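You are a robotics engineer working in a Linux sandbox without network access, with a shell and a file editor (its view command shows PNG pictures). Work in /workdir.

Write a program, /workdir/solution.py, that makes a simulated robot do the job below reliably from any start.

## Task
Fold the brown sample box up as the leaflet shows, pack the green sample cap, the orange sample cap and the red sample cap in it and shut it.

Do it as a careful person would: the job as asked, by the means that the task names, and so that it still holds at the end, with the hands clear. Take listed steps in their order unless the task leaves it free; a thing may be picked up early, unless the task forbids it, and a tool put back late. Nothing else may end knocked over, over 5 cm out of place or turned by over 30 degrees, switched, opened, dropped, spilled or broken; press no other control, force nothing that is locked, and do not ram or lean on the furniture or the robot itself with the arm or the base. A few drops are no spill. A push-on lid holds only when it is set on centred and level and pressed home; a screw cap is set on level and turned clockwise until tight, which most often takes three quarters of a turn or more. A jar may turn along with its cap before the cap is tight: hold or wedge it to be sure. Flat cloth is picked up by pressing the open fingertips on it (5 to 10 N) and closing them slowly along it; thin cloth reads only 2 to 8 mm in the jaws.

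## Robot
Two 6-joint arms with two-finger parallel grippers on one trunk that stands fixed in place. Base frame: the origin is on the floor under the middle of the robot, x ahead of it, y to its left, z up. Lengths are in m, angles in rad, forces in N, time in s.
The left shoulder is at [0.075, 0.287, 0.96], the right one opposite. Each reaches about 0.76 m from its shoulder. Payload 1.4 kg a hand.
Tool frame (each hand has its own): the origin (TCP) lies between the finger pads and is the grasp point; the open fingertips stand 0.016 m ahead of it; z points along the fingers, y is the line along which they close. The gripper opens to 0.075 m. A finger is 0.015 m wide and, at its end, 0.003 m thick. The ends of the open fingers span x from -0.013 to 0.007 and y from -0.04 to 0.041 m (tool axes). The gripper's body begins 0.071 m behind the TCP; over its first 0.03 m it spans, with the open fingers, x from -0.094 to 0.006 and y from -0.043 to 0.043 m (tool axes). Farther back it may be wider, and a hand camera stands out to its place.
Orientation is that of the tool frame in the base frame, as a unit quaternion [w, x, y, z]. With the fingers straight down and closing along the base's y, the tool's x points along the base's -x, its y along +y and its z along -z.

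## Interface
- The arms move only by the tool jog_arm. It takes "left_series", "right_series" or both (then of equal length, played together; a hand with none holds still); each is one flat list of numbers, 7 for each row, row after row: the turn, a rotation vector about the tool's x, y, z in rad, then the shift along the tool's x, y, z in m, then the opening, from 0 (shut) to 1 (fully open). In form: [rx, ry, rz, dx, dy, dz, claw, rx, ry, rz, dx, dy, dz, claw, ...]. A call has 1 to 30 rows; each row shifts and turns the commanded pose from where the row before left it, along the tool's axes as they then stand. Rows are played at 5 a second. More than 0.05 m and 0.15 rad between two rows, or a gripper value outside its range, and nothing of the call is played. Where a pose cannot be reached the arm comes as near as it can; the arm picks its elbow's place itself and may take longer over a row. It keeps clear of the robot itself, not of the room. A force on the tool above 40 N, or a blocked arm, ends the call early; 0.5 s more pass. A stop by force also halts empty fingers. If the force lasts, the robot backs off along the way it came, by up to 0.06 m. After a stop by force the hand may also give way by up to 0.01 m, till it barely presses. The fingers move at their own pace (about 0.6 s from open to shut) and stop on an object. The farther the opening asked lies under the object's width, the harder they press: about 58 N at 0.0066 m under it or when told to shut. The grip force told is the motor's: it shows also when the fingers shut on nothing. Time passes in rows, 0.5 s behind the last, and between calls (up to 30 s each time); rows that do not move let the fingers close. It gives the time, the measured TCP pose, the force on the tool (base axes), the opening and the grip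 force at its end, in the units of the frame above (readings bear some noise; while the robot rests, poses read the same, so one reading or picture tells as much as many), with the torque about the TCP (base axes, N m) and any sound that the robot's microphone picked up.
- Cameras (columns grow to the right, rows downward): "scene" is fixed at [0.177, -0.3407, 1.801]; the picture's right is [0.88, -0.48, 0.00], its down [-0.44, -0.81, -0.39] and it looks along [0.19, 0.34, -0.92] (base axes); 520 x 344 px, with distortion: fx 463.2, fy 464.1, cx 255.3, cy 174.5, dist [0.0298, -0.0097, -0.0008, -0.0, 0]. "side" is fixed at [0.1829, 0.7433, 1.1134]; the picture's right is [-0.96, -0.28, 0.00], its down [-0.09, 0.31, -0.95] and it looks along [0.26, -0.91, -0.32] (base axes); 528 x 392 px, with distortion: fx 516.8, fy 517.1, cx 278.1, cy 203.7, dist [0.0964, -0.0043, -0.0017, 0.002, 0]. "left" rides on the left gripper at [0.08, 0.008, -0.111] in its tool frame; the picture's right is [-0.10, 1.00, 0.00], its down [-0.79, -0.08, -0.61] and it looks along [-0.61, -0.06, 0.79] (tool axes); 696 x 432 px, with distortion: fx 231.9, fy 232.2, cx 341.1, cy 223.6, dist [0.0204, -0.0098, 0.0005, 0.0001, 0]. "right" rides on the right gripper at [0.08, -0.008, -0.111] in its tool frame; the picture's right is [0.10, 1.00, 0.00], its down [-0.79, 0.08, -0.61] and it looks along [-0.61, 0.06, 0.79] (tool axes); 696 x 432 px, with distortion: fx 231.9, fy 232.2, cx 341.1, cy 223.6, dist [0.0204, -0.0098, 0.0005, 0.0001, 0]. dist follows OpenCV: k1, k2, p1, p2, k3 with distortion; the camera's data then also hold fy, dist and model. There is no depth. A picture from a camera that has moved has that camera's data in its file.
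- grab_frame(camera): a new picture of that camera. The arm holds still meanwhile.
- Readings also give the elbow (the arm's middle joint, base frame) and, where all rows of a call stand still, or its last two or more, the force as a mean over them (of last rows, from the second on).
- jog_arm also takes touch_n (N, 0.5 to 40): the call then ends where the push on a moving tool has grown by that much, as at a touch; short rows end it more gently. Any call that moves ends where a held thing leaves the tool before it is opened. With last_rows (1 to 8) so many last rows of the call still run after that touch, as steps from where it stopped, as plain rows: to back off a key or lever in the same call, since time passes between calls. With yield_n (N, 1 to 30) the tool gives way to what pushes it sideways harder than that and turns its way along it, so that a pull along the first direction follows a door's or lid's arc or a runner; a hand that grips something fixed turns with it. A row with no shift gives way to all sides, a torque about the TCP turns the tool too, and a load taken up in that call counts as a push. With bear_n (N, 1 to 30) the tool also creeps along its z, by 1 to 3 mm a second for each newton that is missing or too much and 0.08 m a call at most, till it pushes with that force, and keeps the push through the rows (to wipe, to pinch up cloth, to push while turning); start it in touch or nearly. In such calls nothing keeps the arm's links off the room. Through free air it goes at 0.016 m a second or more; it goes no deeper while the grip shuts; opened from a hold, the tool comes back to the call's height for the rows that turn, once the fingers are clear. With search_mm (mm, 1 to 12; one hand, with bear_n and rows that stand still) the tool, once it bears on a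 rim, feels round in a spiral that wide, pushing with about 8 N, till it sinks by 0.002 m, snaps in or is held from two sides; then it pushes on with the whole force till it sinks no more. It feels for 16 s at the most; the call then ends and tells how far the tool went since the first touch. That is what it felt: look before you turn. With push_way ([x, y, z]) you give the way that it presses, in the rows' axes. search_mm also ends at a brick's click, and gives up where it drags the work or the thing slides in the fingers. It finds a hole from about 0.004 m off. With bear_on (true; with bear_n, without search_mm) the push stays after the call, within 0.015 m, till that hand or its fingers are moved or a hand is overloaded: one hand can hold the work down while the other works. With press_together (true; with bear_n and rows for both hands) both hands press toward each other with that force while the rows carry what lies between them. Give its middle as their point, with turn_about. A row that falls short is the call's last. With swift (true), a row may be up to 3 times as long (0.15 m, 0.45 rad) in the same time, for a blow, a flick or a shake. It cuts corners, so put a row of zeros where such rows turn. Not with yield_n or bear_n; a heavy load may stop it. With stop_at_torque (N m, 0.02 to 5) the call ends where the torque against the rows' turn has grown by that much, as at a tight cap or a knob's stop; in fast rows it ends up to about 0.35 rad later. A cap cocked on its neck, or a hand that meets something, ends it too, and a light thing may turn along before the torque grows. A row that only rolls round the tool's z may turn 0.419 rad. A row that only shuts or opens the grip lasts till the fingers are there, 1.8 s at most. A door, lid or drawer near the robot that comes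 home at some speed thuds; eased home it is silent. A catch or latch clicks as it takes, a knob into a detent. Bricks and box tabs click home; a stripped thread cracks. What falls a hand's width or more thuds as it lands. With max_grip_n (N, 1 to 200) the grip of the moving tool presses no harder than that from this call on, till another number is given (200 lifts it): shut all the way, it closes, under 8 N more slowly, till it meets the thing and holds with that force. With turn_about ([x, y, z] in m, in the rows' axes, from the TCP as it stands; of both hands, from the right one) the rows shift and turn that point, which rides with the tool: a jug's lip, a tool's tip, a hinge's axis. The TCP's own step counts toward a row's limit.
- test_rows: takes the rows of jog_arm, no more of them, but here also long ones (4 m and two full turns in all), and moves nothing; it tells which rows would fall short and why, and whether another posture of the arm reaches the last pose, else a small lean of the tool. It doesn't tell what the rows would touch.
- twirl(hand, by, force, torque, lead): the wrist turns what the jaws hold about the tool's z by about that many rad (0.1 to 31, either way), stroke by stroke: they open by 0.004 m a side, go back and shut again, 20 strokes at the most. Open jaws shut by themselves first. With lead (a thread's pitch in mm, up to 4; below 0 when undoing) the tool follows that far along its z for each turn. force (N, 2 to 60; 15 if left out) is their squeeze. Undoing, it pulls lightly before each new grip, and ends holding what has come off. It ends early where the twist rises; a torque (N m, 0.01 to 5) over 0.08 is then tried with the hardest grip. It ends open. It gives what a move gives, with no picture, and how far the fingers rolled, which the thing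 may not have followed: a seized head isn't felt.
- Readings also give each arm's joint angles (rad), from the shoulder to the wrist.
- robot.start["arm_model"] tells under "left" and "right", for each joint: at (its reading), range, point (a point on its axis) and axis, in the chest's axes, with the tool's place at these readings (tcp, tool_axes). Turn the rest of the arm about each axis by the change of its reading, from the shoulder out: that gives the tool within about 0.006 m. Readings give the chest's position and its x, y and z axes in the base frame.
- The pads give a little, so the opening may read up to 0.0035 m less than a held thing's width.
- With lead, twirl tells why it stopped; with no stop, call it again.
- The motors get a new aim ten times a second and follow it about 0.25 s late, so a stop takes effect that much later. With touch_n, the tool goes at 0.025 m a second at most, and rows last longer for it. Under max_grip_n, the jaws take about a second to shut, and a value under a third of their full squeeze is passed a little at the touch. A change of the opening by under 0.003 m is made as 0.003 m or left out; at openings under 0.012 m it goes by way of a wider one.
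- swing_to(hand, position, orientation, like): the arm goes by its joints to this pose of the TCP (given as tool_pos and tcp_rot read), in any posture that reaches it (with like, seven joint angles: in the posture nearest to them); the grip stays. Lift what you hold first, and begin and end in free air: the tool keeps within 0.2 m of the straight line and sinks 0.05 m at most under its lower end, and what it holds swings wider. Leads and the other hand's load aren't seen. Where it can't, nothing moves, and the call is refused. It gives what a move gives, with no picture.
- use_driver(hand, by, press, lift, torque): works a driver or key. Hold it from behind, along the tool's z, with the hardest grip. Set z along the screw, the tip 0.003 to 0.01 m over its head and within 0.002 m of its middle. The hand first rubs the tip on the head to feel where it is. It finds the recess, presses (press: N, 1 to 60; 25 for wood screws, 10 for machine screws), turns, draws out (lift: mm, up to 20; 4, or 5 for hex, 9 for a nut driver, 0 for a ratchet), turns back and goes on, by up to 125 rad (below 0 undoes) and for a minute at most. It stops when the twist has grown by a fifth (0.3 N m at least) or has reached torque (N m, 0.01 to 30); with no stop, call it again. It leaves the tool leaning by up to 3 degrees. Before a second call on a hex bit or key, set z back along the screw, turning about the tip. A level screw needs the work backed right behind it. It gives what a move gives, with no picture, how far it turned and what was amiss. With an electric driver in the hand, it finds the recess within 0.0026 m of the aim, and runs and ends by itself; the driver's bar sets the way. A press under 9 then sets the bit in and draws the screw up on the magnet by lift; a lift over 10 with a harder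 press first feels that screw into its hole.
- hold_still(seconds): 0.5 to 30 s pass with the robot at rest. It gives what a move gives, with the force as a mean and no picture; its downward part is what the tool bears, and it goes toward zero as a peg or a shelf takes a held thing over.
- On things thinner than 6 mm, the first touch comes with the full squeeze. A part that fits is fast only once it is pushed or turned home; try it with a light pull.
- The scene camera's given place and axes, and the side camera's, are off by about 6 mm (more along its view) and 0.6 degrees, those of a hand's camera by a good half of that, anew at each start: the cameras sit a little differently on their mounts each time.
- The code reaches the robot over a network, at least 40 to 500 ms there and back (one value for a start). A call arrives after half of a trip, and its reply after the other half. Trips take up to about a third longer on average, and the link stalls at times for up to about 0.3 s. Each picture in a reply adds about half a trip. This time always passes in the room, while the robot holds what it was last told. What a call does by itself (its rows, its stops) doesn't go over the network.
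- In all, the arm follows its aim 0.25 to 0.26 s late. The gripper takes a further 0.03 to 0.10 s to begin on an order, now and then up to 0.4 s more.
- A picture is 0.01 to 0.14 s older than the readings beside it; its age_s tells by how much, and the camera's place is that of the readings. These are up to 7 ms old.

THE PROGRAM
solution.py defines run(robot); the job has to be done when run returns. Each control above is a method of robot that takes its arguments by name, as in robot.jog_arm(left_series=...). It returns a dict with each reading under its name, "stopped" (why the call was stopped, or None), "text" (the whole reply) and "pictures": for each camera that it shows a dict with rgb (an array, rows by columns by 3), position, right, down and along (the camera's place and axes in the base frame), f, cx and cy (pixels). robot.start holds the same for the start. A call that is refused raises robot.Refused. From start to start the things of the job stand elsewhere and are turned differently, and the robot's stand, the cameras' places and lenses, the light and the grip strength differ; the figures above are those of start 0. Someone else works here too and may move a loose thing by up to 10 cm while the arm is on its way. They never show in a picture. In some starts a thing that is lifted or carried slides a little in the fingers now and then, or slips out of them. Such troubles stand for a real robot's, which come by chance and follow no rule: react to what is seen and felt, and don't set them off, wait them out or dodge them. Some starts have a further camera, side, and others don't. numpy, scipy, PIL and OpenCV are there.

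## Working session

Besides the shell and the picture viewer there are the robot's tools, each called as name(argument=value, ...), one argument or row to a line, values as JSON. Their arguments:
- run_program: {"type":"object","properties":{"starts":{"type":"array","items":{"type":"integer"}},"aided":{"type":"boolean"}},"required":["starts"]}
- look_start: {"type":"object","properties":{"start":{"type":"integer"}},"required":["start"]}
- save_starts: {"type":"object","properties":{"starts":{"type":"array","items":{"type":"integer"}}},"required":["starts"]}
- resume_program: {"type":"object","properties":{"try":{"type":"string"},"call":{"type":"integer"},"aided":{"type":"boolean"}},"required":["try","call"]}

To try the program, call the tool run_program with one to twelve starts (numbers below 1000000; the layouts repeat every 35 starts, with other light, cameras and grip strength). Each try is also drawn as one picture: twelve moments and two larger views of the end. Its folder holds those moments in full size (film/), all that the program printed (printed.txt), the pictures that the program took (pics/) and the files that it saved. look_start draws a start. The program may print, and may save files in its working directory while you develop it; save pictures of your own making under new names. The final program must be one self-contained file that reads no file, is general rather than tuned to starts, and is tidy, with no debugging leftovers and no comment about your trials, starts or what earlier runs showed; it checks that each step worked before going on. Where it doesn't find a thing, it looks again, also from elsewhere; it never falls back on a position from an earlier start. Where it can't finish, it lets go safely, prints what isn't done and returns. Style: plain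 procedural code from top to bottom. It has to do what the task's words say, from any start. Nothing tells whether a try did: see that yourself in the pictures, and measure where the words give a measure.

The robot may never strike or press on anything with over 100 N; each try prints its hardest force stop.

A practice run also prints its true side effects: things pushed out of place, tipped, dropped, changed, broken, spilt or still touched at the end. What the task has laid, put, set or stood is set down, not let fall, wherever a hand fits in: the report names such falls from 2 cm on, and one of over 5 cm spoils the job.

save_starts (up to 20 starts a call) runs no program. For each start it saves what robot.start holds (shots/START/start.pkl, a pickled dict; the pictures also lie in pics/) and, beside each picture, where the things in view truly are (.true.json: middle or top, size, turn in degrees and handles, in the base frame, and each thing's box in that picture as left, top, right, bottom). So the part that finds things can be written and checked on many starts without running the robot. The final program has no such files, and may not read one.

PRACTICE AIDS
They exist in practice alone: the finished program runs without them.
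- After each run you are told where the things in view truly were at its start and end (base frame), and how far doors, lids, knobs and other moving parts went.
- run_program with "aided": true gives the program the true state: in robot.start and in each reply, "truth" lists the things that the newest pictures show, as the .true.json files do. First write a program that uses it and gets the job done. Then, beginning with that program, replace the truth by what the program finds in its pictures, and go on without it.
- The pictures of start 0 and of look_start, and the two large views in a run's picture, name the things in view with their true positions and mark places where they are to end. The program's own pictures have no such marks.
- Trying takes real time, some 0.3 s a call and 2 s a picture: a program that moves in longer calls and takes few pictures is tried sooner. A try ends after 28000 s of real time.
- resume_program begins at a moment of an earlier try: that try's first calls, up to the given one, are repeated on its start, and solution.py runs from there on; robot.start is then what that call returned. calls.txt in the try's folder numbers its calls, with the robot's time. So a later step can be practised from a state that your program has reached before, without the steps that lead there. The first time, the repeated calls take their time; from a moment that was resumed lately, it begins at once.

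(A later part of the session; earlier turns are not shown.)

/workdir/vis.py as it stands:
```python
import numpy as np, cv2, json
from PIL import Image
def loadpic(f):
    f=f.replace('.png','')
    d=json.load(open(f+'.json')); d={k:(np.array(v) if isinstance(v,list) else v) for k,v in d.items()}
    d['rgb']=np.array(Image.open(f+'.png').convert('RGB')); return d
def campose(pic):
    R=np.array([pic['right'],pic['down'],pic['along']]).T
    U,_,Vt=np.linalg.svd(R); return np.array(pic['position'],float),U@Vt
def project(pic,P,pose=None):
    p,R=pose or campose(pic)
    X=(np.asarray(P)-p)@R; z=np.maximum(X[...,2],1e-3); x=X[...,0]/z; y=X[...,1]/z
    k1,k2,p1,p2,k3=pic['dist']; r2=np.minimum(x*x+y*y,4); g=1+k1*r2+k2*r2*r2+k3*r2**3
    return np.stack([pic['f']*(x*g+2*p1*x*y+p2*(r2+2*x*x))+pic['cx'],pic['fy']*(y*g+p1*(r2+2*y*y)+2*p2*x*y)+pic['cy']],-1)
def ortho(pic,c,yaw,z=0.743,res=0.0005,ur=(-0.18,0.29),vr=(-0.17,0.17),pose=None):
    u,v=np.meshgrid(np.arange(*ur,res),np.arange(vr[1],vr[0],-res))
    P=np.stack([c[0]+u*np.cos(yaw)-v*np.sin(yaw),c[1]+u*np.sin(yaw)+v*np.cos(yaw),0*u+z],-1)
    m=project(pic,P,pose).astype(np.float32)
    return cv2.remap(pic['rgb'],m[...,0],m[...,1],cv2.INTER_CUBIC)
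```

```bash
cd /workdir && for f in e31 e32 e33 e34 e35 e36 e37 e29 e28 e27 e26; do echo "#### $f"; cat exp/$f.py; done; echo; cat dry.py; cat ld.py; cat maps.py
```

```text
#### e31
def run(robot):
    resume(robot)
    carry('right',(0,-102,22),0,(0.38,-0.01,99),psi=12); home('right'); rebox()
    if 'DRY' in globals(): S.box=np.array([0.38,-0.01,D(97)])
    for i in range(6):
        pinch('right',(-111,10),(-1,0),43.5,-90,3); home('right'); rebox()
        if A('wall top')+A('inner wall')>=17: break
    hold('left',25,-25,L(-110,-38,-8),N=16)
    frontup('right',12,18); rollover('right',0,12); latch('right'); home('right'); unhold('left'); home('left'); rebox()
    crease('left','lid flap',(230.5,0),(1,0),32,-90,0,0,-10,15,60)
#### e32
def run(robot):
    resume(robot)
    holdtop('right'); lidup('left'); wp=lidpush('left',30,120,step=30); snap('side','a120'); lidpush('left',120,160,step=10); snap('side','a160'); snap('left','l160')
    lidpush('left',160,180,step=5); snap('side','a180')
    go('left',F=-6*UP,hold=2); st('press','left'); go('left',F=-12*UP,hold=2); st('press','left'); S.r=S.robot.hold_still(seconds=8)
    unhold('left'); st('free','left'); unhold('right'); home('left','right'); rebox()
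#### e33
def run(robot):
    resume(robot)
    hold('left',25,-25,L(-110,-38,-8),N=16)
    rollover('right',0,12,fresh=False); latch('right'); home('right'); unhold('left'); home('left'); rebox()
#### e34
def run(robot):
    resume(robot)
    hold('left',25,-25,L(-110,-38,-8),N=16)
    rollover('right',0,12,fresh=False); latch('right'); home('right'); unhold('left'); home('left'); rebox()
    holdtop('right'); lidup('left'); lidunder('left'); lidpush('left',30,120,step=15); snap('side','a120'); lidpush('left',120,150,step=10); snap('side','a150'); snap('left','l150')
    go('right',F=0,hold=0); go('right',B(-110,0,70)); home('right'); st('alone','left'); snap('side','alone')
    lidpush('left',150,180,step=5); snap('side','a180')
    go('left',F=-5*UP,hold=2); st('press','left'); go('left',F=-10*UP,hold=2); st('press','left'); snap('side','press'); S.r=S.robot.hold_still(seconds=8)
    unhold('left'); st('free','left'); home('left','right'); rebox()
#### e35
def run(robot):
    resume(robot)
    hold('left',25,-25,L(-110,-38,-8),N=16)
    rollover('right',0,12,fresh=False); latch('right'); home('right'); unhold('left'); home('left'); rebox()
    holdtop('right'); flatten('left'); lidup('left'); lidunder('left'); lidpush('left',30,120,step=15); snap('side','a120'); lidpush('left',120,150,step=10); snap('side','a150'); snap('left','l150')
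    go('right',F=0,hold=0); go('right',B(-110,0,70)); home('right'); st('alone','left'); snap('side','alone')
    lidpush('left',150,180,step=5); snap('side','a180')
    go('left',F=-5*UP,hold=2); st('press','left'); go('left',F=-10*UP,hold=2); st('press','left'); snap('side','press'); S.r=S.robot.hold_still(seconds=8)
    go('left',F=0); go('left',S.aim['left'][0]+0.01*UP,hold=3); st('free','left'); go('left',S.aim['left'][0]+0.01*UP,hold=3); st('free','left'); unhold('left'); st('free','left'); home('left','right'); rebox()
#### e36
def run(robot):
    resume(robot)
    carry('right',(0,-102,22),0,(0.38,-0.01,99),psi=12); home('right'); rebox()
    if 'DRY' in globals(): S.box=np.array([0.38,-0.01,D(97)])
    for i in range(6):
        pinch('right',(-111,10),(-1,0),43.5,-90,3); home('right'); rebox()
        if A('wall top')+A('inner wall')>=17: break
    hold('left',25,-25,L(-110,-38,-8),N=16)
    frontup('right',12,18); rollover('right',0,12); latch('right'); home('right'); unhold('left'); home('left'); rebox()
    if A('front wall')<85 and 'DRY' not in globals(): return
    for i in range(5):
        pinch('left',(230.5,0),(1,0),32,-90,0); home('left'); rebox()
        if A('lid flap')>=19: break
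    hold('right',10,-50,L(-90,35,0),N=15); flaplid('left'); winglift('left'); unhold('right'); home('left','right'); rebox(); holdtop('right'); shut()
#### e37
def run(robot):
    resume(robot)
    if A('front wall')<85 and 'DRY' not in globals(): return
    for i in range(5):
        if A('lid flap')>=17: break
        pinch('left',(230.5,0),(1,0),32,-90,0); home('left'); rebox()
    hold('right',8,-35,L(-90,33,0),N=15); flaplid('left'); winglift('left'); unhold('right'); home('left','right'); rebox(); holdtop('right'); shut()
#### e29
def run(robot):
    resume(robot); h='right'
    use(h,0,5); R=O(-90,12); Q=lambda z,u=-62: B(u,0,z)
    hover(h,Q(46),R,c=0,max_grip_n=200); st('over',h)
    go(h,Q(46),step=0.005,hold=2); st('touch',h)
    for F in (4,8,12,16,20,24):
        go(h,F=-F*UP,fstep=3,step=0.005,hold=2); st('press',h)
    snap(h,'pressed')
    go(h,F=0,hold=0); go(h,Q(70)); st('free',h)
    home('right'); rebox()
#### e28
def rollover(h,v,psi,r=27):
    n,R=frame((-1,0),psi,-90); k=-np.sign(R(0)[:,1]@V(*n)); x=5; pt=lambda w: np.array([x,k*(w/2+1.5),16])/1e3
    def wp(f,t,i,lean,w,F,off=3):
        p,m=chain(f,t,i,r,off); return (B(-66.7+p[0],v,p[1]),R(-lean),w/75,-V(m[0],0,m[1])*F,pt(w))
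    a=wp(52,16,0,50,45,0,14); use(h,k*24,x); go(h,a[0]+V(-0.02,0,0.04),a[1],a[2],hold=0); go(h,a[0],hold=2); st('start',h)
    path({h:[wp(55,20,0,50,45,0),wp(72,22,0,48,45,1.5),wp(90,25,0,45,45,3)]},step=0.012,hold=1); st('upright',h)
    path({h:[wp(90,42,0,42,45,4.5),wp(90,60,0,38,45,4.5),wp(90,75,0,30,42,5),wp(90,90,0,22,40,5.5)]},step=0.01,hold=1); st('level',h)
    lo=lambda z,w,lean,F: (B(-66.7+w,v,z),R(-lean),w/75,-F*UP,pt(w))
    path({h:[lo(36,35,12,7),lo(26,33,4,8),lo(16,32,0,8),lo(7,31,0,8)]},step=0.008,hold=2,max_grip_n=30); st('down',h)
    path({h:[lo(7,26,0,0),lo(14,26,0,0)]},step=0.008,hold=1); st('in',h)
    path({h:[lo(14,w,0,0) for w in (21,16,10)]},step=0.008,hold=1); st('in',h)
    go(h,c=0,hold=3); st('squeezed',h)
    go(h,c=0,hold=3,max_grip_n=10); st('relaxed',h)
    for F in (6,10,14,18,22):
        go(h,F=-F*UP,fstep=3,hold=2); st('pull',h)
    go(h,F=0,hold=0); leave(h,w=35); st('free',h)
def run(robot):
    if 'left_tool_pos' not in robot.start: robot.start=robot.hold_still(seconds=0.5)
    init(robot); cal0(); sync('right'); rebox()
    rollover('right',0,12); home('right'); sync('left'); unhold('left'); home('left'); rebox()
#### e27
def run(robot):
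    if 'left_tool_pos' not in robot.start: robot.start=robot.hold_still(seconds=0.5)
    init(robot); cal0(); sync('right'); rebox(); h='right'
    use(h,0,5); R=O(-90,12); Q=lambda z,u=-63.3: B(u,0,z)
    go(h,Q(54),R,c=0.4,hold=2); go(h,Q(28),step=0.01,hold=2); settle(h); st('around',h)
    go(h,c=0,hold=2,max_grip_n=15); st('squeezed',h)
    for F in (5,10,15,20):
        go(h,Q(24),F=-F*UP,fstep=3,hold=2); st('pull',h)
    snap(h,'pulled')
    go(h,F=0,hold=0); leave(h,w=35,up=0.035); st('free',h)
    go(h,Q(54),c=0,hold=3,max_grip_n=200); settle(h); st('over',h)
    for F in (5,10,15,20):
        go(h,Q(44),F=-F*UP,fstep=3,step=0.005,hold=2); st('press',h)
    go(h,F=0,hold=0); go(h,Q(70)); st('free',h)
    home('right'); sync('left'); unhold('left'); home('left'); rebox()
#### e26
def run(robot):
    if 'left_tool_pos' not in robot.start: robot.start=robot.hold_still(seconds=0.5)
    init(robot); cal0(); sync('right'); rebox()
    rollover('right',0,12); home('right'); sync('left'); unhold('left'); home('left'); rebox()

"dry run of solution.py with an ideal robot: reach and clearances.  dry.py x y yawdeg"
import sys,numpy as np
src=open('solution.py').read().replace("OUT=open('out.txt','w')","OUT=open('/dev/null','w')").replace("pickle.dump(LOG,open('log.pkl','wb'))","pass")
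G={'__name__':'dry'}; exec(src,G)
fk,ik,rv,m2q,q2m,Rz,Ry,S=[G[k] for k in 'fk ik rv m2q q2m Rz Ry S'.split()]
def spheres(h,q,w):
    p,R=fk(h,q); L=[(x,y,-90,22) for x in(-75,-44,-13) for y in(-24,24)]+[(88,0,-111,32),(40,0,-115,12),(-44,0,-130,35),(-44,0,-166,40)]
    L+=[(x,s*(w/2+t),z,r) for s in(1,-1) for x,t,z,r in((-2,0,4,8),(-10,0,-18,14),(-22,-4,-48,22))]
    C=[p+R@np.array(l[:3])/1e3 for l in L]; r=[l[3]/1e3 for l in L]
    s=G['SG'][h]; A=Rz(-s*q[0]); e=np.array([0.06,0.3*s,0.96])+A@[0.02,0,0]+A@Ry(q[1])@[0,0,0.264]; j4=e+A@Ry(q[1]+q[2]-np.pi/2)@[0.245,0,0.06]
    for t in np.linspace(0,1,6): C.append(j4+(e-j4)*t); r.append(0.04)
    return np.array(C),np.array(r)
def pts(h,q):
    p,R=fk(h,q); s=G['SG'][h]; A=Rz(-s*q[0]); e=np.array([0.06,0.3*s,0.96])+A@[0.02,0,0]+A@Ry(q[1])@[0,0,0.264]; j4=e+A@Ry(q[1]+q[2]-np.pi/2)@[0.245,0,0.06]
    return np.array([p+R@np.array(l)/1e3 for l in ((-20,0,-45),(-80,0,-86),(-10,0,-86),(80,0,-111),(-44,0,-120),(-44,0,-166))]+[j4])
RB=np.array([44,51,35,28,40,45,45])/1e3; RA=np.array([25,23,22,0,54,67,45])/1e3
def body(k): return (np.linalg.norm(np.maximum(np.c_[k[:,0]-0.154,np.abs(k[:,1])-0.373,k[:,2]-0.842],0),axis=1)-RB).min()
class Fake:
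    def __init__(s):
        s.q={h:ik(h,np.array([0.33,G['SG'][h]*0.3,0.92]),G['RD']) for h in G['HANDS']}; s.c={h:fk(h,q) for h,q in s.q.items()}; s.w={h:0 for h in s.q}; s.t=0; s.start=s.read(); s.reset()
    def reset(s): s.m={'arms':1,'plate':1,'table':1,'joint':9}
    def read(s):
        r={'t':s.t,'text':'','stopped':None,'truth':[],'pictures':{}}
        for h,q in s.q.items():
            p,R=fk(h,q); r.update({h+'_tool_pos':p,h+'_tcp_rot':m2q(R),h+'_joint angles':np.insert(q,2,0),h+'_gripper_width':max(0.003,s.w[h]*0.075),h+'_force':np.zeros(3)})
        return r
    def jog_arm(s,**kw):
        rows={h:np.reshape(kw[h+'_series'],(-1,7)) for h in s.q if h+'_series' in kw}
        for i in range(len(next(iter(rows.values())))):
            s.t+=0.2
            for h,r in rows.items():
                p,R=s.c[h]; s.c[h]=(p+R@r[i,3:6],R@rv(r[i,:3])); s.w[h]=r[i,6]; qc=ik(h,*s.c[h])
                if qc is None: print('   unreachable row'); continue
                s.q[h]=np.clip(s.q[h],qc-G['BAND'],qc+G['BAND']); s.m['joint']=min(s.m['joint'],G['margin'](h,*s.c[h]))
            (A,a),(B,b)=[spheres(h,s.q[h]+S.dq[h],s.w[h]*75) for h in s.q]
            K=[pts(h,s.q[h]) for h in s.q]
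            s.m['arms']=min(s.m['arms'],(np.linalg.norm(A[:,None]-B,axis=2)-a[:,None]-b).min(),(np.linalg.norm(K[0][:,None]-K[1],axis=2)-RA[:,None]-RA).min())
            for C,r,k in ((A,a,K[0]),(B,b,K[1])):
                s.m['plate']=min(s.m['plate'],body(k),(np.hypot(C[:,0]-0.05,C[:,1])-0.03-r).min()); s.m['table']=min(s.m['table'],(C[:10,2]-0.74-r[:10]).min())
        s.t+=1.2; return s.read()
    def swing_to(s,hand,position,orientation): s.c[hand]=(np.array(position),q2m(orientation)); s.q[hand]=ik(hand,*s.c[hand]); return s.read()
    def hold_still(s,seconds): s.t+=seconds; return s.read()
F=Fake()
def st(tag,*hs,**k):
    m=F.m; print(f"{tag:10s} t{F.t:.0f} arms {m['arms']*1e3:.0f} plate {m['plate']*1e3:.0f} table {m['table']*1e3:.0f} joint {np.degrees(m['joint']):.0f}"+('  <<<' if min(m['arms'],m['plate'],m['table'])<0.01 or m['joint']<0.07 else '')) if '-v' in sys.argv or min(m['arms']-0.012,m['plate'],m['table'])<0.015 or m['joint']<0.1 else 0; F.reset()
a=[float(x) for x in sys.argv[1:4]]
G.update(st=st,grab=lambda c:None,snap=lambda *a:None,rebox=lambda:None,truebox=lambda t:np.array([a[0],a[1],np.radians(a[2])]),DRY=True)
_r=G['init']
def init(r): _r(r); S.box=np.array([a[0],a[1],np.radians(a[2])])
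G['init']=init
try: G['run'](F); st('end'); print('dry ok',round(F.t))
except RuntimeError as e:
    import traceback; print([f'{f.name}:{f.lineno}' for f in traceback.extract_tb(e.__traceback__)][1:-2],e)
import glob,sys,pickle,os
src=''.join(open(f).read() for f in sorted(glob.glob('/workdir/src/[a-z]_*.py')))
exec(src); np.set_printoptions(precision=4, suppress=True, linewidth=250)
def mkview(d): return classify(SimpleNamespace(**d))
def overlay(v,box,pose=None,k=2):
    im=cv2.resize(v.rgb[:,:,::-1],None,fx=k,fy=k,interpolation=cv2.INTER_CUBIC).copy(); pose=pose or v.pose
    m=match_edges(v,box,pose,3)
    for s in solids(box):
        px=project(v,s,pose); n=len(px)//2
        cv2.polylines(im,[np.int32((px[:n]+.5)*k*8-4)],True,(255,0,0),1,cv2.LINE_AA,shift=3)
    for p in m.pixels: cv2.circle(im,tuple(np.int32((p+.5)*k*8-4)),8,(0,0,255),-1,shift=3)
    return im
exec(open('ld.py').read())
import json
from vis import loadpic,campose
G={}; exec(open('lib3.py').read().replace("open('out.txt','w')","open('/dev/null','w')"),G)
find_apexes=lambda v:None
M={};ims=[]
for s in range(35):
    T={};caps=set();V=[]
    for c in ('scene','side','left','right'):
        if not os.path.exists(f'shots/{s}/pics/000_{c}.png'): continue
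        th=json.load(open(f'shots/{s}/pics/000_{c}.true.json'))['things']; T.update({t['name']:t for t in th}); caps|={tuple(t['centre'][:2]) for t in th if t['name']=='sample cap'}
        p=loadpic(f'shots/{s}/pics/000_{c}'); v=SimpleNamespace(**{**p,'camera':c}); v.pose=campose(p); V.append(classify(v))
    b=G['truebox'](list(T.values())); box={'x':b[0],'y':b[1],'yaw':np.degrees(b[2]),**dict.fromkeys(PANELS,0.0)}
    for v in V:
        if v.camera in HANDS and sight_blank(v,box): v.pose=v.seen
    map_table(V); M[s]=(box,sorted(caps,key=lambda p:-p[1]),NOW.free.copy())
    im=np.uint8(np.dstack([NOW.free*160]*3)); im[paint(NOW.free.shape,[cell(x) for x in solids(box)])>0]=(60,110,170)
    for p in caps: cv2.circle(im,tuple(np.int32(cell(np.array(p)))),7,(0,0,255),-1)
    cv2.circle(im,tuple(np.int32(cell(np.array([.38,0])))),int(.25/CELL),(0,255,0))
    im=im[::-1,::-1].copy(); cv2.putText(im,str(s),(5,220),0,0.8,(255,255,255)); ims.append(im)
    print(s,'xe %.2f foot %.2f ye %.2f'%(0.4-room((.4,0),(-1,0)),0.4+min(room((.4,y),(1,0)) for y in (-.1,0,.1)),-room((.4,0),(0,-1))),'left %.2f'%min(room((x,0),(0,1)) for x in (.35,.42,.5)),end=' | ')
pickle.dump(M,open('maps.pkl','wb'))
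cv2.imwrite('v/m.png',np.vstack([np.hstack(ims[i:i+5]) for i in range(0,35,5)]))
```

View /workdir/start0/pics/000_scene.png

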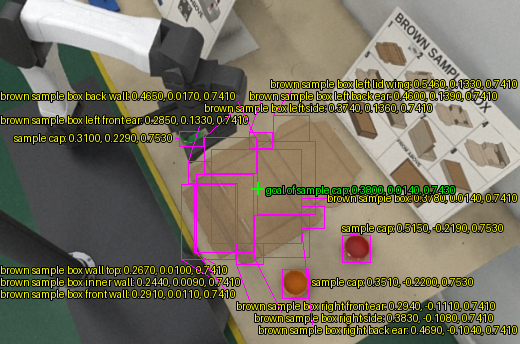

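```bash
cd /workdir && python3 maps.py 2>&1 | tail -5; ls runs | tail -8; cat runs/057*/out.txt | cut -c1-220 | tail -70
```

```text
0 xe 0.19 foot 0.66 ye -0.39 left 0.38 | 1 xe 0.15 foot 0.64 ye -0.34 left 0.44 | 2 xe 0.20 foot 0.60 ye -0.49 left 0.29 | 3 xe 0.15 foot 0.63 ye -0.38 left 0.28 | 4 xe 0.24 foot 0.72 ye -0.34 left 0.00 | 5 xe 0.19 foot 0.67 ye -0.34 left 0.00 | 6 xe 0.20 foot 0.69 ye -0.38 left 0.00 | 7 xe 0.30 foot 0.73 ye -0.34 left 0.60 | 8 xe 0.14 foot 0.62 ye -0.34 left 0.44 | 9 xe 0.20 foot 0.62 ye -0.34 left 0.44 | 10 xe 0.24 foot 0.72 ye -0.34 left 0.44 | 11 xe 0.23 foot 0.73 ye -0.49 left 0.28 | 12 xe 0.20 foot 0.69 ye -0.28 left 0.00 | 13 xe 0.19 foot 0.68 ye -0.39 left 0.00 | 14 xe 0.16 foot 0.61 ye -0.44 left 0.34 | 15 xe 0.24 foot 0.71 ye -0.38 left 0.30 | 16 xe 0.15 foot 0.62 ye -0.39 left 0.37 | 17 xe 0.19 foot 0.68 ye -0.40 left 0.34 | 18 xe 0.26 foot 0.79 ye -0.44 left 0.37 | 19 xe 0.18 foot 0.59 ye -0.34 left 0.40 | 20 xe 0.28 foot 0.78 ye -0.49 left 0.60 | 21 xe 0.15 foot 0.62 ye -0.39 left 0.39 | 22 xe 0.24 foot 0.74 ye -0.43 left 0.34 | 23 xe 0.25 foot 0.74 ye -0.29 left 0.49 | 24 xe 0.29 foot 0.78 ye -0.44 left 0.00 | 25 xe 0.24 foot 0.75 ye -0.44 left 0.00 | 26 xe 0.24 foot 0.74 ye -0.44 left 0.34 | 27 xe 0.20 foot 0.70 ye -0.44 left 0.33 | 28 xe 0.24 foot 0.72 ye -0.29 left 0.48 | 29 xe 0.24 foot 0.74 ye -0.50 left 0.00 | 30 xe 0.15 foot 0.70 ye -0.34 left 0.44 | 31 xe 0.29 foot 0.78 ye -0.44 left 0.44 | 32 xe 0.29 foot 0.77 ye -0.44 left 0.57 | 33 xe 0.19 foot 0.73 ye -0.44 left 0.00 | 34 xe 0.29 foot 0.77 ye -0.39 left 0.45 | 058_start1
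058_start12
058_start29
058_start7
059_start1
059_start12
059_start29
059_start7
box [0.3823 0.004 ] 98.2 FW89 IW91 LBE84 LFE90 LLW90 LF20 RFE90 RLW89 WT88
hold       t905 r[  6.6 -33.9   0.9] e[-1.4  1.1 -2.1] r[-0.4 -0.1 -0. ] w0 g43 F[-2. -2. 18.] FW89 IW92 LBE84 LFE90 LS89 RBE85 RFE90 RS89 WT88 box[-0. -0.] -0.2
before     t913 l[269.3  -6.4   7.1] e[-1.2  3.6  0.1] r[-0.4  0.5 -0.3] w30 g0 F[-0. -2.  0.] FW89 IW92 LBE84 LFE90 LF20 RBE85 RFE90 RS89 WT88 box[ 0. -0.] 0.1
fork       t915 l[250.8  -5.5   3.8] e[-0.7  4.5 -0.7] r[-0.4  0.7 -0.1] w30 g0 F[ 1.  2. -3.] FW89 IW92 LFE90 LF20 RBE85 RFE90 RLW89 RS89 WT88 box[ 0. -0.] 0.1
grip       t917 l[246.7  -8.2  12.4] e[-4.8  1.8  7.9] r[-2.8 -0.1 -0. ] w2 g58 F[-1. -3.  4.] FW89 IW92 LFE90 LF24 RBE85 RFE90 RLW89 RS89 WT88 box[ 0. -0.] 0.1
flap       t921 l[227.1  -9.9  22. ] e[-0.2  0.1  0.3] r[-0.  -0.2 -0.6] w2 g58 F[-3.  2.  1.] FW89 IW92 LLW90 LF99 RBE85 RFE90 RLW89 RS89 WT88 box[ 0. -0.] 0.1
free       t932 l[266.4  -1.8  62. ] e[ 0.8 -8.9  3. ] r[ 0.3 -2.2  0.9] w30 g0 F[ 2. -0. -1.] FW89 IW92 LBE84 LFE90 LF57 RBE85 RFE90 RS89 WT88 box[ 1. -0.] -0.0
take       t943 l[155.9  97.9  12.5] e[ 3.3  0.9 -2. ] r[ 0.6 -0.3 -0.2] w2 g36 F[ 0. -0.  2.] FW89 IW92 LBE84 LLW89 LF57 RBE85 RFE90 RS89 WT88 box[ 1. -0.] -0.1
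sv[0.6 0.4 2.4] t945 l[150.9  97.3  28.9] e[ 2.9  0.3 -3.2] r[ 0.8 -0.1 -0.6] w2 g36 F[ 2. -1. -7.] BW10 FW89 IW92 LBE84 LLW89 LF57 RBE85 RFE90 RS89 WT88 box[ 1. -0.] -0.1
sv[0.4 0.8 3.7] t946 l[143.5  96.6  46.7] e[ 4.2 -0.4 -2.5] r[ 1.1 -0.5 -0.8] w2 g36 F[-1.  1. -5.] BW24 FW89 IW92 LBE84 LLW88 lid-2 LF57 RBE85 RFE90 RS89 WT88 box[ 1. -0.] -0.1
sv[-0.1  1.3  5.3] t948 l[134.   96.9  60.6] e[ 6.9 -0.1 -3.4] r[ 1.3 -0.2 -1. ] w2 g36 F[-2.  3. -7.] BW35 FW89 IW92 LBE84 LLW89 lid-2 LF57 RBE85 RFE90 RS89 WT88 box[1. 0.] 0.1
sv[-0.9  1.3  5.8] t949 l[121.1  98.7  73.8] e[ 9.1  1.7 -2. ] r[ 1.7  0.4 -0.8] w2 g35 F[-1.  4. -7.] BW46 FW89 IW92 LBE85 LLW89 lid-2 LF57 RBE85 RFE90 RS89 WT88 box[-0.  1.] 0.6
back       t959 l[144.8  98.1  42.8] e[ 1.9  1.1 -0.3] r[0.6 0.1 0.2] w2 g36 F[ 1. -4. -2.] BW23 FW89 IW92 LBE84 LLW89 lid-5 LF57 RBE85 RFE90 RS89 WT88 box[0. 1.] 0.8
free       t961 l[156.   88.   91.9] e[-7.9 -9.   3.3] r[-1.3 -2.7  0.3] w30 g0 F[-2. -0. -2.] BW22 FW89 IW92 LFE90 LLW89 lid-2 LF57 RBE85 RFE90 RS89 WT88 box[0. 1.] 0.8
box [0.3817 0.0044] 99.1 BW22 FW89 IW92 LBE84 LFE90 LLW89 lid-2 LF57 RBE85 RLW89 WT88
hold       t979 r[-63.9   1.5  41.9] e[-1.4  1.5 -2.1] r[-0.9  0.1 -0.4] w0 g43 F[ 0. -3. 18.] BW22 FW89 IW92 LBE84 LFE90 LS89 LF57 RBE85 RFE90 RS89 WT88 box[-0.  0.] -0.0
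behind     t985 l[205.1   2.3  17.7] e[ 0.1  2.3 -0.3] r[-0.   0.3 -0.3] w0 g42 F[1. 2. 3.] FW90 IW92 LFE90 LLW89 LS89 lid-2 LF57 RFE90 RLW89 RS89 WT88 box[ 0. -0.] -0.3
A90        t990 l[ 69.1  -1.9 107. ] e[ 1.  -1.9  0.5] r[-0.3 -1.1 -0.2] w0 g43 F[-4.  2. -0.] BW83 FW91 IW92 LFE91 LLW89 lid8 LF57 RBE89 RFE91 RLW89 WT88 box[ 0. -0.] -0.0
open       t991 l[ 64.4  -0.9 108.2] e[-1.4 -0.9  1.7] r[-0.4 -0.8 -0.4] w72 g0 F[-5.  1.  1.] BW88 FW90 IW92 LFE91 LLW89 lid7 LF56 RBE89 RFE91 RLW89 WT88 box[ 0. -0.] -0.0
A108 N1.8  t993 l[ 49.8  -1.4 103.1] e[ 0.9 -1.4  1.2] r[-0.3 -0.8 -0.1] w72 g0 F[-4.  3.  1.] BW91 FW91 IW92 LBE90 LFE91 lid14 LF56 RBE90 RFE91 RLW89 WT88 box[ 1. -0.] -0.1
A124 N2.6  t995 l[35.7 -1.7 96.6] e[ 2.5 -1.7  1.8] r[-0.1 -0.6 -0.2] w72 g0 F[-4.  4.  3.] BW91 FW91 IW92 LBE90 LFE91 lid29 LF56 RBE90 RFE91 RLW89 WT88 box[ 1. -0.] -0.1
A138 N3.1  t996 l[23.1 -1.6 86.6] e[ 1.6 -1.6  1.5] r[-0.1 -0.4 -0.1] w72 g0 F[-4.  4.  2.] BW91 FW91 IW92 LBE90 LFE91 lid44 LF56 RBE90 RFE91 RLW89 WT88 box[ 1. -0.] -0.1
A147 N3.7  t997 l[16.3 -2.  79.6] e[ 0.9 -2.   2.1] r[-0.4 -0.7  0.1] w72 g0 F[-4.  3.  4.] BW91 FW91 IW92 LBE90 LFE91 lid53 LF56 RBE90 RFE91 RLW89 WT88 box[ 1. -0.] -0.1
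A153 N3.7  t1004 l[11.7 -1.5 72.3] e[-0.3 -1.5  0.3] r[ 0.2 -0.5  0. ] w72 g1 F[-4.  2.  3.] BW91 FW89 IW92 LBE90 LFE90 lid61 LF56 RBE90 RFE90 RLW89 WT87 box[0. 0.] 0.0
A153 N3.7  t1005 l[11.4 -1.2 72.3] e[-0.6 -1.2  0.3] r[ 0.2 -0.5 -0.1] w72 g0 F[-4.  3.  3.] BW91 FW89 IW92 LBE90 LFE90 lid61 LF56 RBE90 RFE90 RLW89 WT87 box[0. 0.] 0.0
ready      t1007 l[11.5 -1.4 72.2] e[-0.6 -1.4  0.2] r[ 0.2 -0.5  0.1] w72 g0 F[-3.  3.  3.] r[-87.8  -0.2  70. ] e[ 0.2 -0.2 -0. ] r[ 0.1 -0.  -0.1] w0 g44 F[-3. -3.  0.] BW91 FW89 IW92 LBE90 LFE90 lid61 LF56 RBE90 RFE9
-72        t1010 l[11.1 -1.9 72.3] e[-0.9 -1.9  0.3] r[ 0.2 -0.5  0.1] w72 g0 F[-3.  2.  3.] r[-72.6  -1.2  67.7] e[-0.6 -1.2  1.7] r[ 0.   0.  -0.1] w0 g43 F[-3. -5.  0.] BW91 FW89 IW92 LBE90 LFE90 lid61 LF62 RBE90 RFE9
-67        t1012 l[11.3 -2.1 72.1] e[-0.7 -2.1  0.1] r[ 0.3 -0.6  0.1] w72 g0 F[-3.  4.  5.] r[-68.2  -0.6  63.1] e[-1.2 -0.6  0.1] r[-0.2  0.1  0.1] w0 g43 F[-2. -7.  0.] BW91 FW89 IW92 LBE90 LFE90 lid61 LF72 RBE90 RFE9
-61        t1013 l[11.1 -1.9 72.3] e[-0.9 -1.9  0.3] r[ 0.2 -0.5  0.1] w72 g0 F[-3.  4.  6.] r[-63.7  -0.4  59.3] e[-2.7 -0.4 -0.7] r[-0.3  0.2 -0.1] w0 g43 F[-1. -7. -1.] BW91 FW89 IW92 LBE90 LFE90 lid61 LF82 RBE90 RFE9
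-56        t1014 l[11.  -1.8 72.4] e[-1.  -1.8  0.4] r[ 0.2 -0.5  0. ] w72 g0 F[-3.  4.  6.] r[-57.2  -0.6  56.9] e[-1.2 -0.6 -1.1] r[ 0.1  0.2 -0.1] w0 g43 F[-1. -8. -1.] BW91 FW89 IW92 LBE90 LFE90 lid61 LF94 RBE90 RFE9
-54        t1016 l[11.5 -1.8 72.3] e[-0.5 -1.8  0.3] r[ 0.2 -0.4  0.1] w72 g0 F[-3.  5.  6.] r[-54.5  -0.2  56.5] e[-0.5 -0.2 -0.5] r[0.3 0.1 0.3] w0 g42 F[-2. -8. -1.] BW91 FW89 IW92 LBE90 LFE90 lid61 LF98 RBE90 RFE90 R
F5         t1018 l[12.4 -2.5 71.4] e[ 0.3 -2.5 -0.6] r[ 0.6 -0.5  0.3] w72 g0 F[-3.  4.  6.] r[-54.4   0.1  53.4] e[-0.4  0.1  0.4] r[0.1 0.3 0.1] w0 g43 F[ 0. -7.  2.] BW89 FW89 IW92 LBE89 LFE90 lid64 LF97 RBE89 RFE90 R
F9         t1020 l[13.8 -1.9 69. ] e[ 1.7 -1.9 -3. ] r[ 1.2 -0.3  0.4] w72 g0 F[-2.  5.  7.] r[-54.5   0.5  50.4] e[-0.5  0.5  0.4] r[ 0.3  0.1 -0. ] w0 g43 F[ 2. -6.  1.] BW87 FW89 IW92 LBE89 LFE90 lid67 LF95 RBE89 RFE9
F13        t1021 l[15.1 -1.7 65.4] e[ 3.1 -1.7 -6.6] r[ 1.8 -0.2  0.4] w72 g0 F[-2.  5. 10.] r[-53.8   1.   47. ] e[ 0.2  1.  -1. ] r[0.3 0.2 0.1] w0 g43 F[ 2. -5. -0.] BW84 FW89 IW92 LBE89 LFE90 lid73 LF94 RBE89 RFE90 R
F16        t1023 l[14.3 -1.9 62.4] e[ 2.2 -1.9 -9.6] r[ 2.1 -0.4  0.3] w73 g1 F[-1.  5. 10.] r[-53.3   1.4  45.3] e[ 0.7  1.4 -1.7] r[ 0.3  0.2 -0.1] w0 g42 F[ 2. -5.  1.] BW84 FW89 IW92 LBE89 LFE90 lid76 LF93 RBE89 RFE9
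F19        t1024 l[14.2 -1.1 61.5] e[  2.1  -1.1 -10.5] r[ 2.2 -0.3  0.2] w73 g1 F[-2.  6. 13.] r[-52.3   1.3  45.5] e[ 1.7  1.3 -1.5] r[0.4 0.2 0. ] w0 g43 F[ 1. -6. -0.] BW84 FW89 IW92 LBE89 LFE90 lid76 LF93 RBE89 RFE9
F22        t1026 l[14.2 -1.5 61. ] e[  2.2  -1.5 -11. ] r[ 2.3 -0.4  0.3] w73 g1 F[-2.  7. 17.] r[-52.5   1.6  44.7] e[ 1.5  1.6 -2.3] r[0.3 0.2 0. ] w0 g43 F[ 1. -7.  1.] BW84 FW89 IW92 LBE89 LFE90 lid76 LF93 RBE89 RFE9
F25        t1027 l[15.8  2.6 39.3] e[  3.8   2.6 -32.6] r[ 5.4 -0.3  0.2] w73 g2 F[-1.  5. 14.] r[-32.6   1.6  47.9] e[21.4  1.6  0.9] r[ 3.5 -0.1  1.9] w0 g43 F[-0. -5.  1.] BW88 FW89 IW92 LBE89 LFE90 lid95 LF84 RBE89 R
in         t1030 l[14.5  2.1 39.5] e[ 9.7  2.1 -8.8] r[2.7 0.5 0.3] w72 g1 F[-5.  4.  9.] r[-69.6  -4.9  59.6] e[ 8.4 -4.9  3.6] r[ 2.1 -0.6  0.8] w0 g43 F[ 3.  3. -1.] BW88 FW89 IW92 LBE89 LFE90 lid95 LF85 RBE89 RFE90 R
down       t1035 l[13.8  1.8 39.3] e[ 9.2  1.8 -4.7] r[ 1.6  0.8 -0.3] w73 g1 F[-4.  4. 10.] BW90 FW89 IW92 LBE90 LLW89 lid94 LF86 RBE90 RLW88 RS90 WT87 box[7. 3.] -1.8
free       t1048 l[ 8.4 -3.7 54.2] e[-0.2 -3.7  0.2] r[ 0.3 -0.9 -0.2] w72 g0 F[ 3. -2. -2.] BW87 FW89 IW92 LBE89 LLW89 lid96 LF83 RBE89 RLW88 RS90 WT87 box[4. 3.] -1.3
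free       t1050 l[ 28.1  -1.7 124.3] e[-0.5 -1.7  0.3] r[-0.  -0.4 -0.1] w72 g0 F[-0. -0. -2.] BW87 IW92 LBE89 LLW89 LS90 lid96 LF83 RBE89 RLW88 RS90 WT87 box[4. 3.] -1.4
box [0.3781 0.0081] 97.6 BW87 FW89 IW92 LBE89 LFE90 LS90 LF83 RBE89 RFE90 WT87
box [0.3781 0.0081] 97.6 BW87 FW89 IW92 LBE89 LFE90 LS90 LF83 RBE89 RFE90 WT87
```

View /workdir/v/m.png

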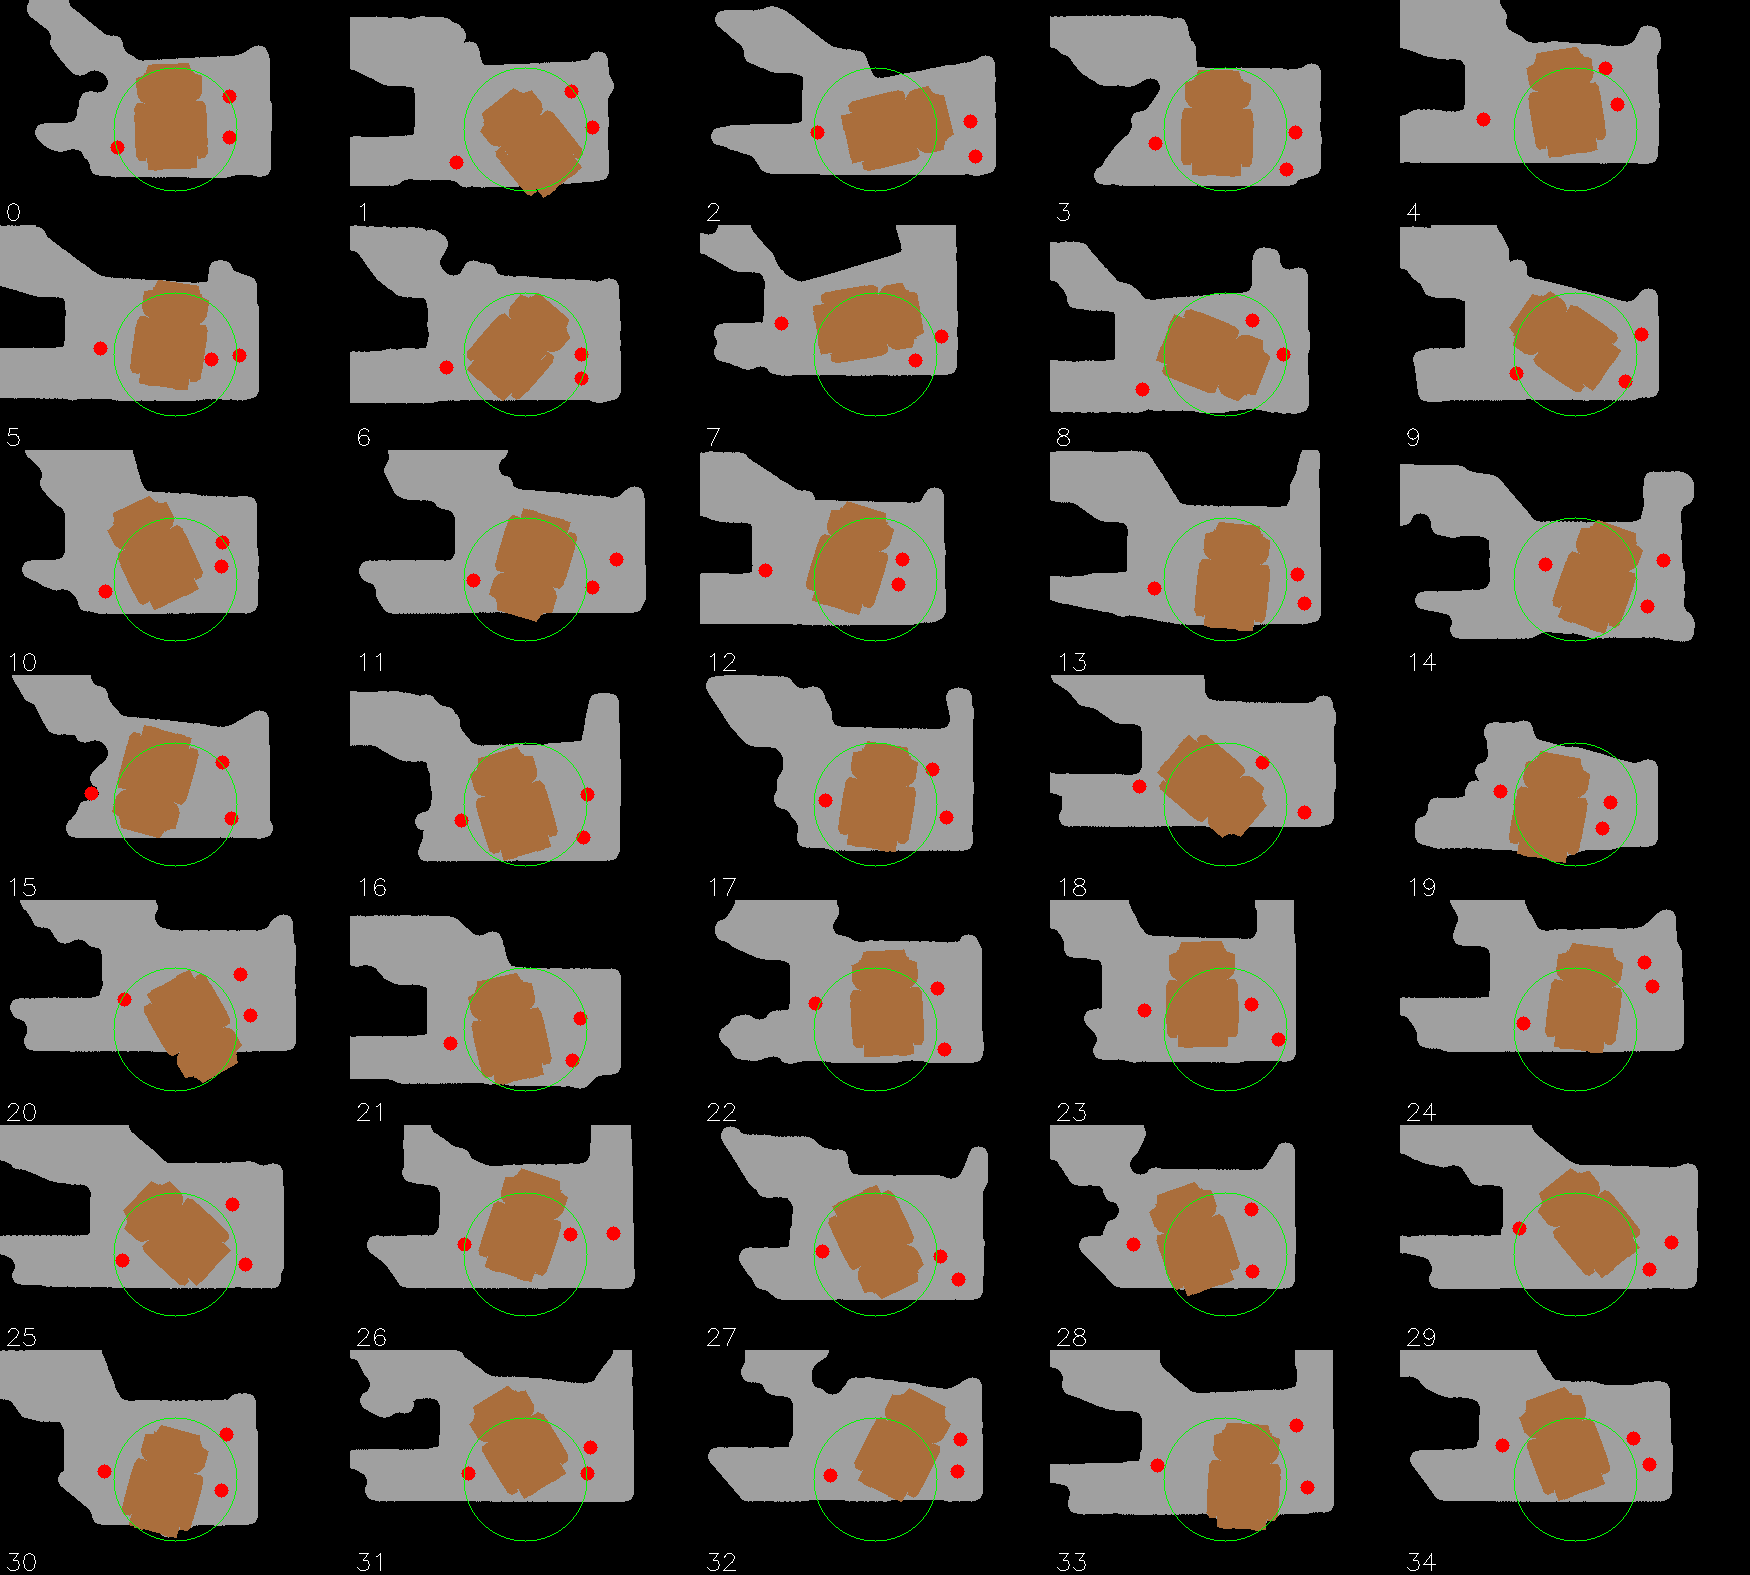

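```bash
cd /workdir && grep -n -A10 "^def servo" lib3.py; grep -n "ear(\|hold(" exp/e2[0-3].py | head; head -5 runs/059_start1/calls.txt; tail -2 runs/059_start1/calls.txt; cat callat.sh; nproc; ls runs/059_start1
```

```text
94:def servo(h,W,gain=0.6,fmax=14,axes=np.eye(3),**kw):
95-    for w in W:
96-        path({h:[w]},**kw); J=jac(h,joints(h),S.pt[h])[:3]
97-        F=S.F[h]+gain*np.linalg.solve(J/KP@J.T,axes@(S.aim[h][0]-true(h)[0])); S.F[h]=F*fmax/max(fmax,np.linalg.norm(F)); st(f'sv{np.round(Rz(-S.box[2])@S.F[h],1)}',h)
98-def learn(h):
99-    lag=(ik(h,*S.cmd[h])-joints(h))*S.dir[h]
100-    for j in np.flatnonzero(np.abs(S.dir[h])>0.99): S.lag[h][int(S.dir[h][j]<0),j]=np.clip(lag[j],0.2*BAND[j],2.6*BAND[j])
101-def settle(*hs,tol=0.0012,n=3):
102-    for i in range(n+1):
103-        for h in hs: learn(h); S.qd[h]=joints(h)
104-        todo=[h for h in hs if np.linalg.norm(true(h)[0]-S.aim[h][0])>tol]
exp/e23.py:4:        hold(o,-5,-s*60,L(0,5,s*27),N=8); ear(h,s,-1,24,psi=-9); ear(h,s,1,0,top=143,psi=10); home(h); unhold(o); home(o); rebox()
1 2.2 s jog_arm
2 2.4 s grab_frame
3 2.7 s grab_frame
4 3.0 s grab_frame
5 6.4 s jog_arm
35 63.4 s jog_arm
36 64.9 s jog_arm
#!/bin/bash
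# last call of run $1 (number) that ends at or before time $2
awk -v t=$2 '$2+0<=t+0.5{l=$0}END{print l}' runs/$(printf %03d $1)_*/calls.txt
2
cal.pkl
calls.txt
film
film.png
out.txt
pics
printed.txt
solution.py
views
```

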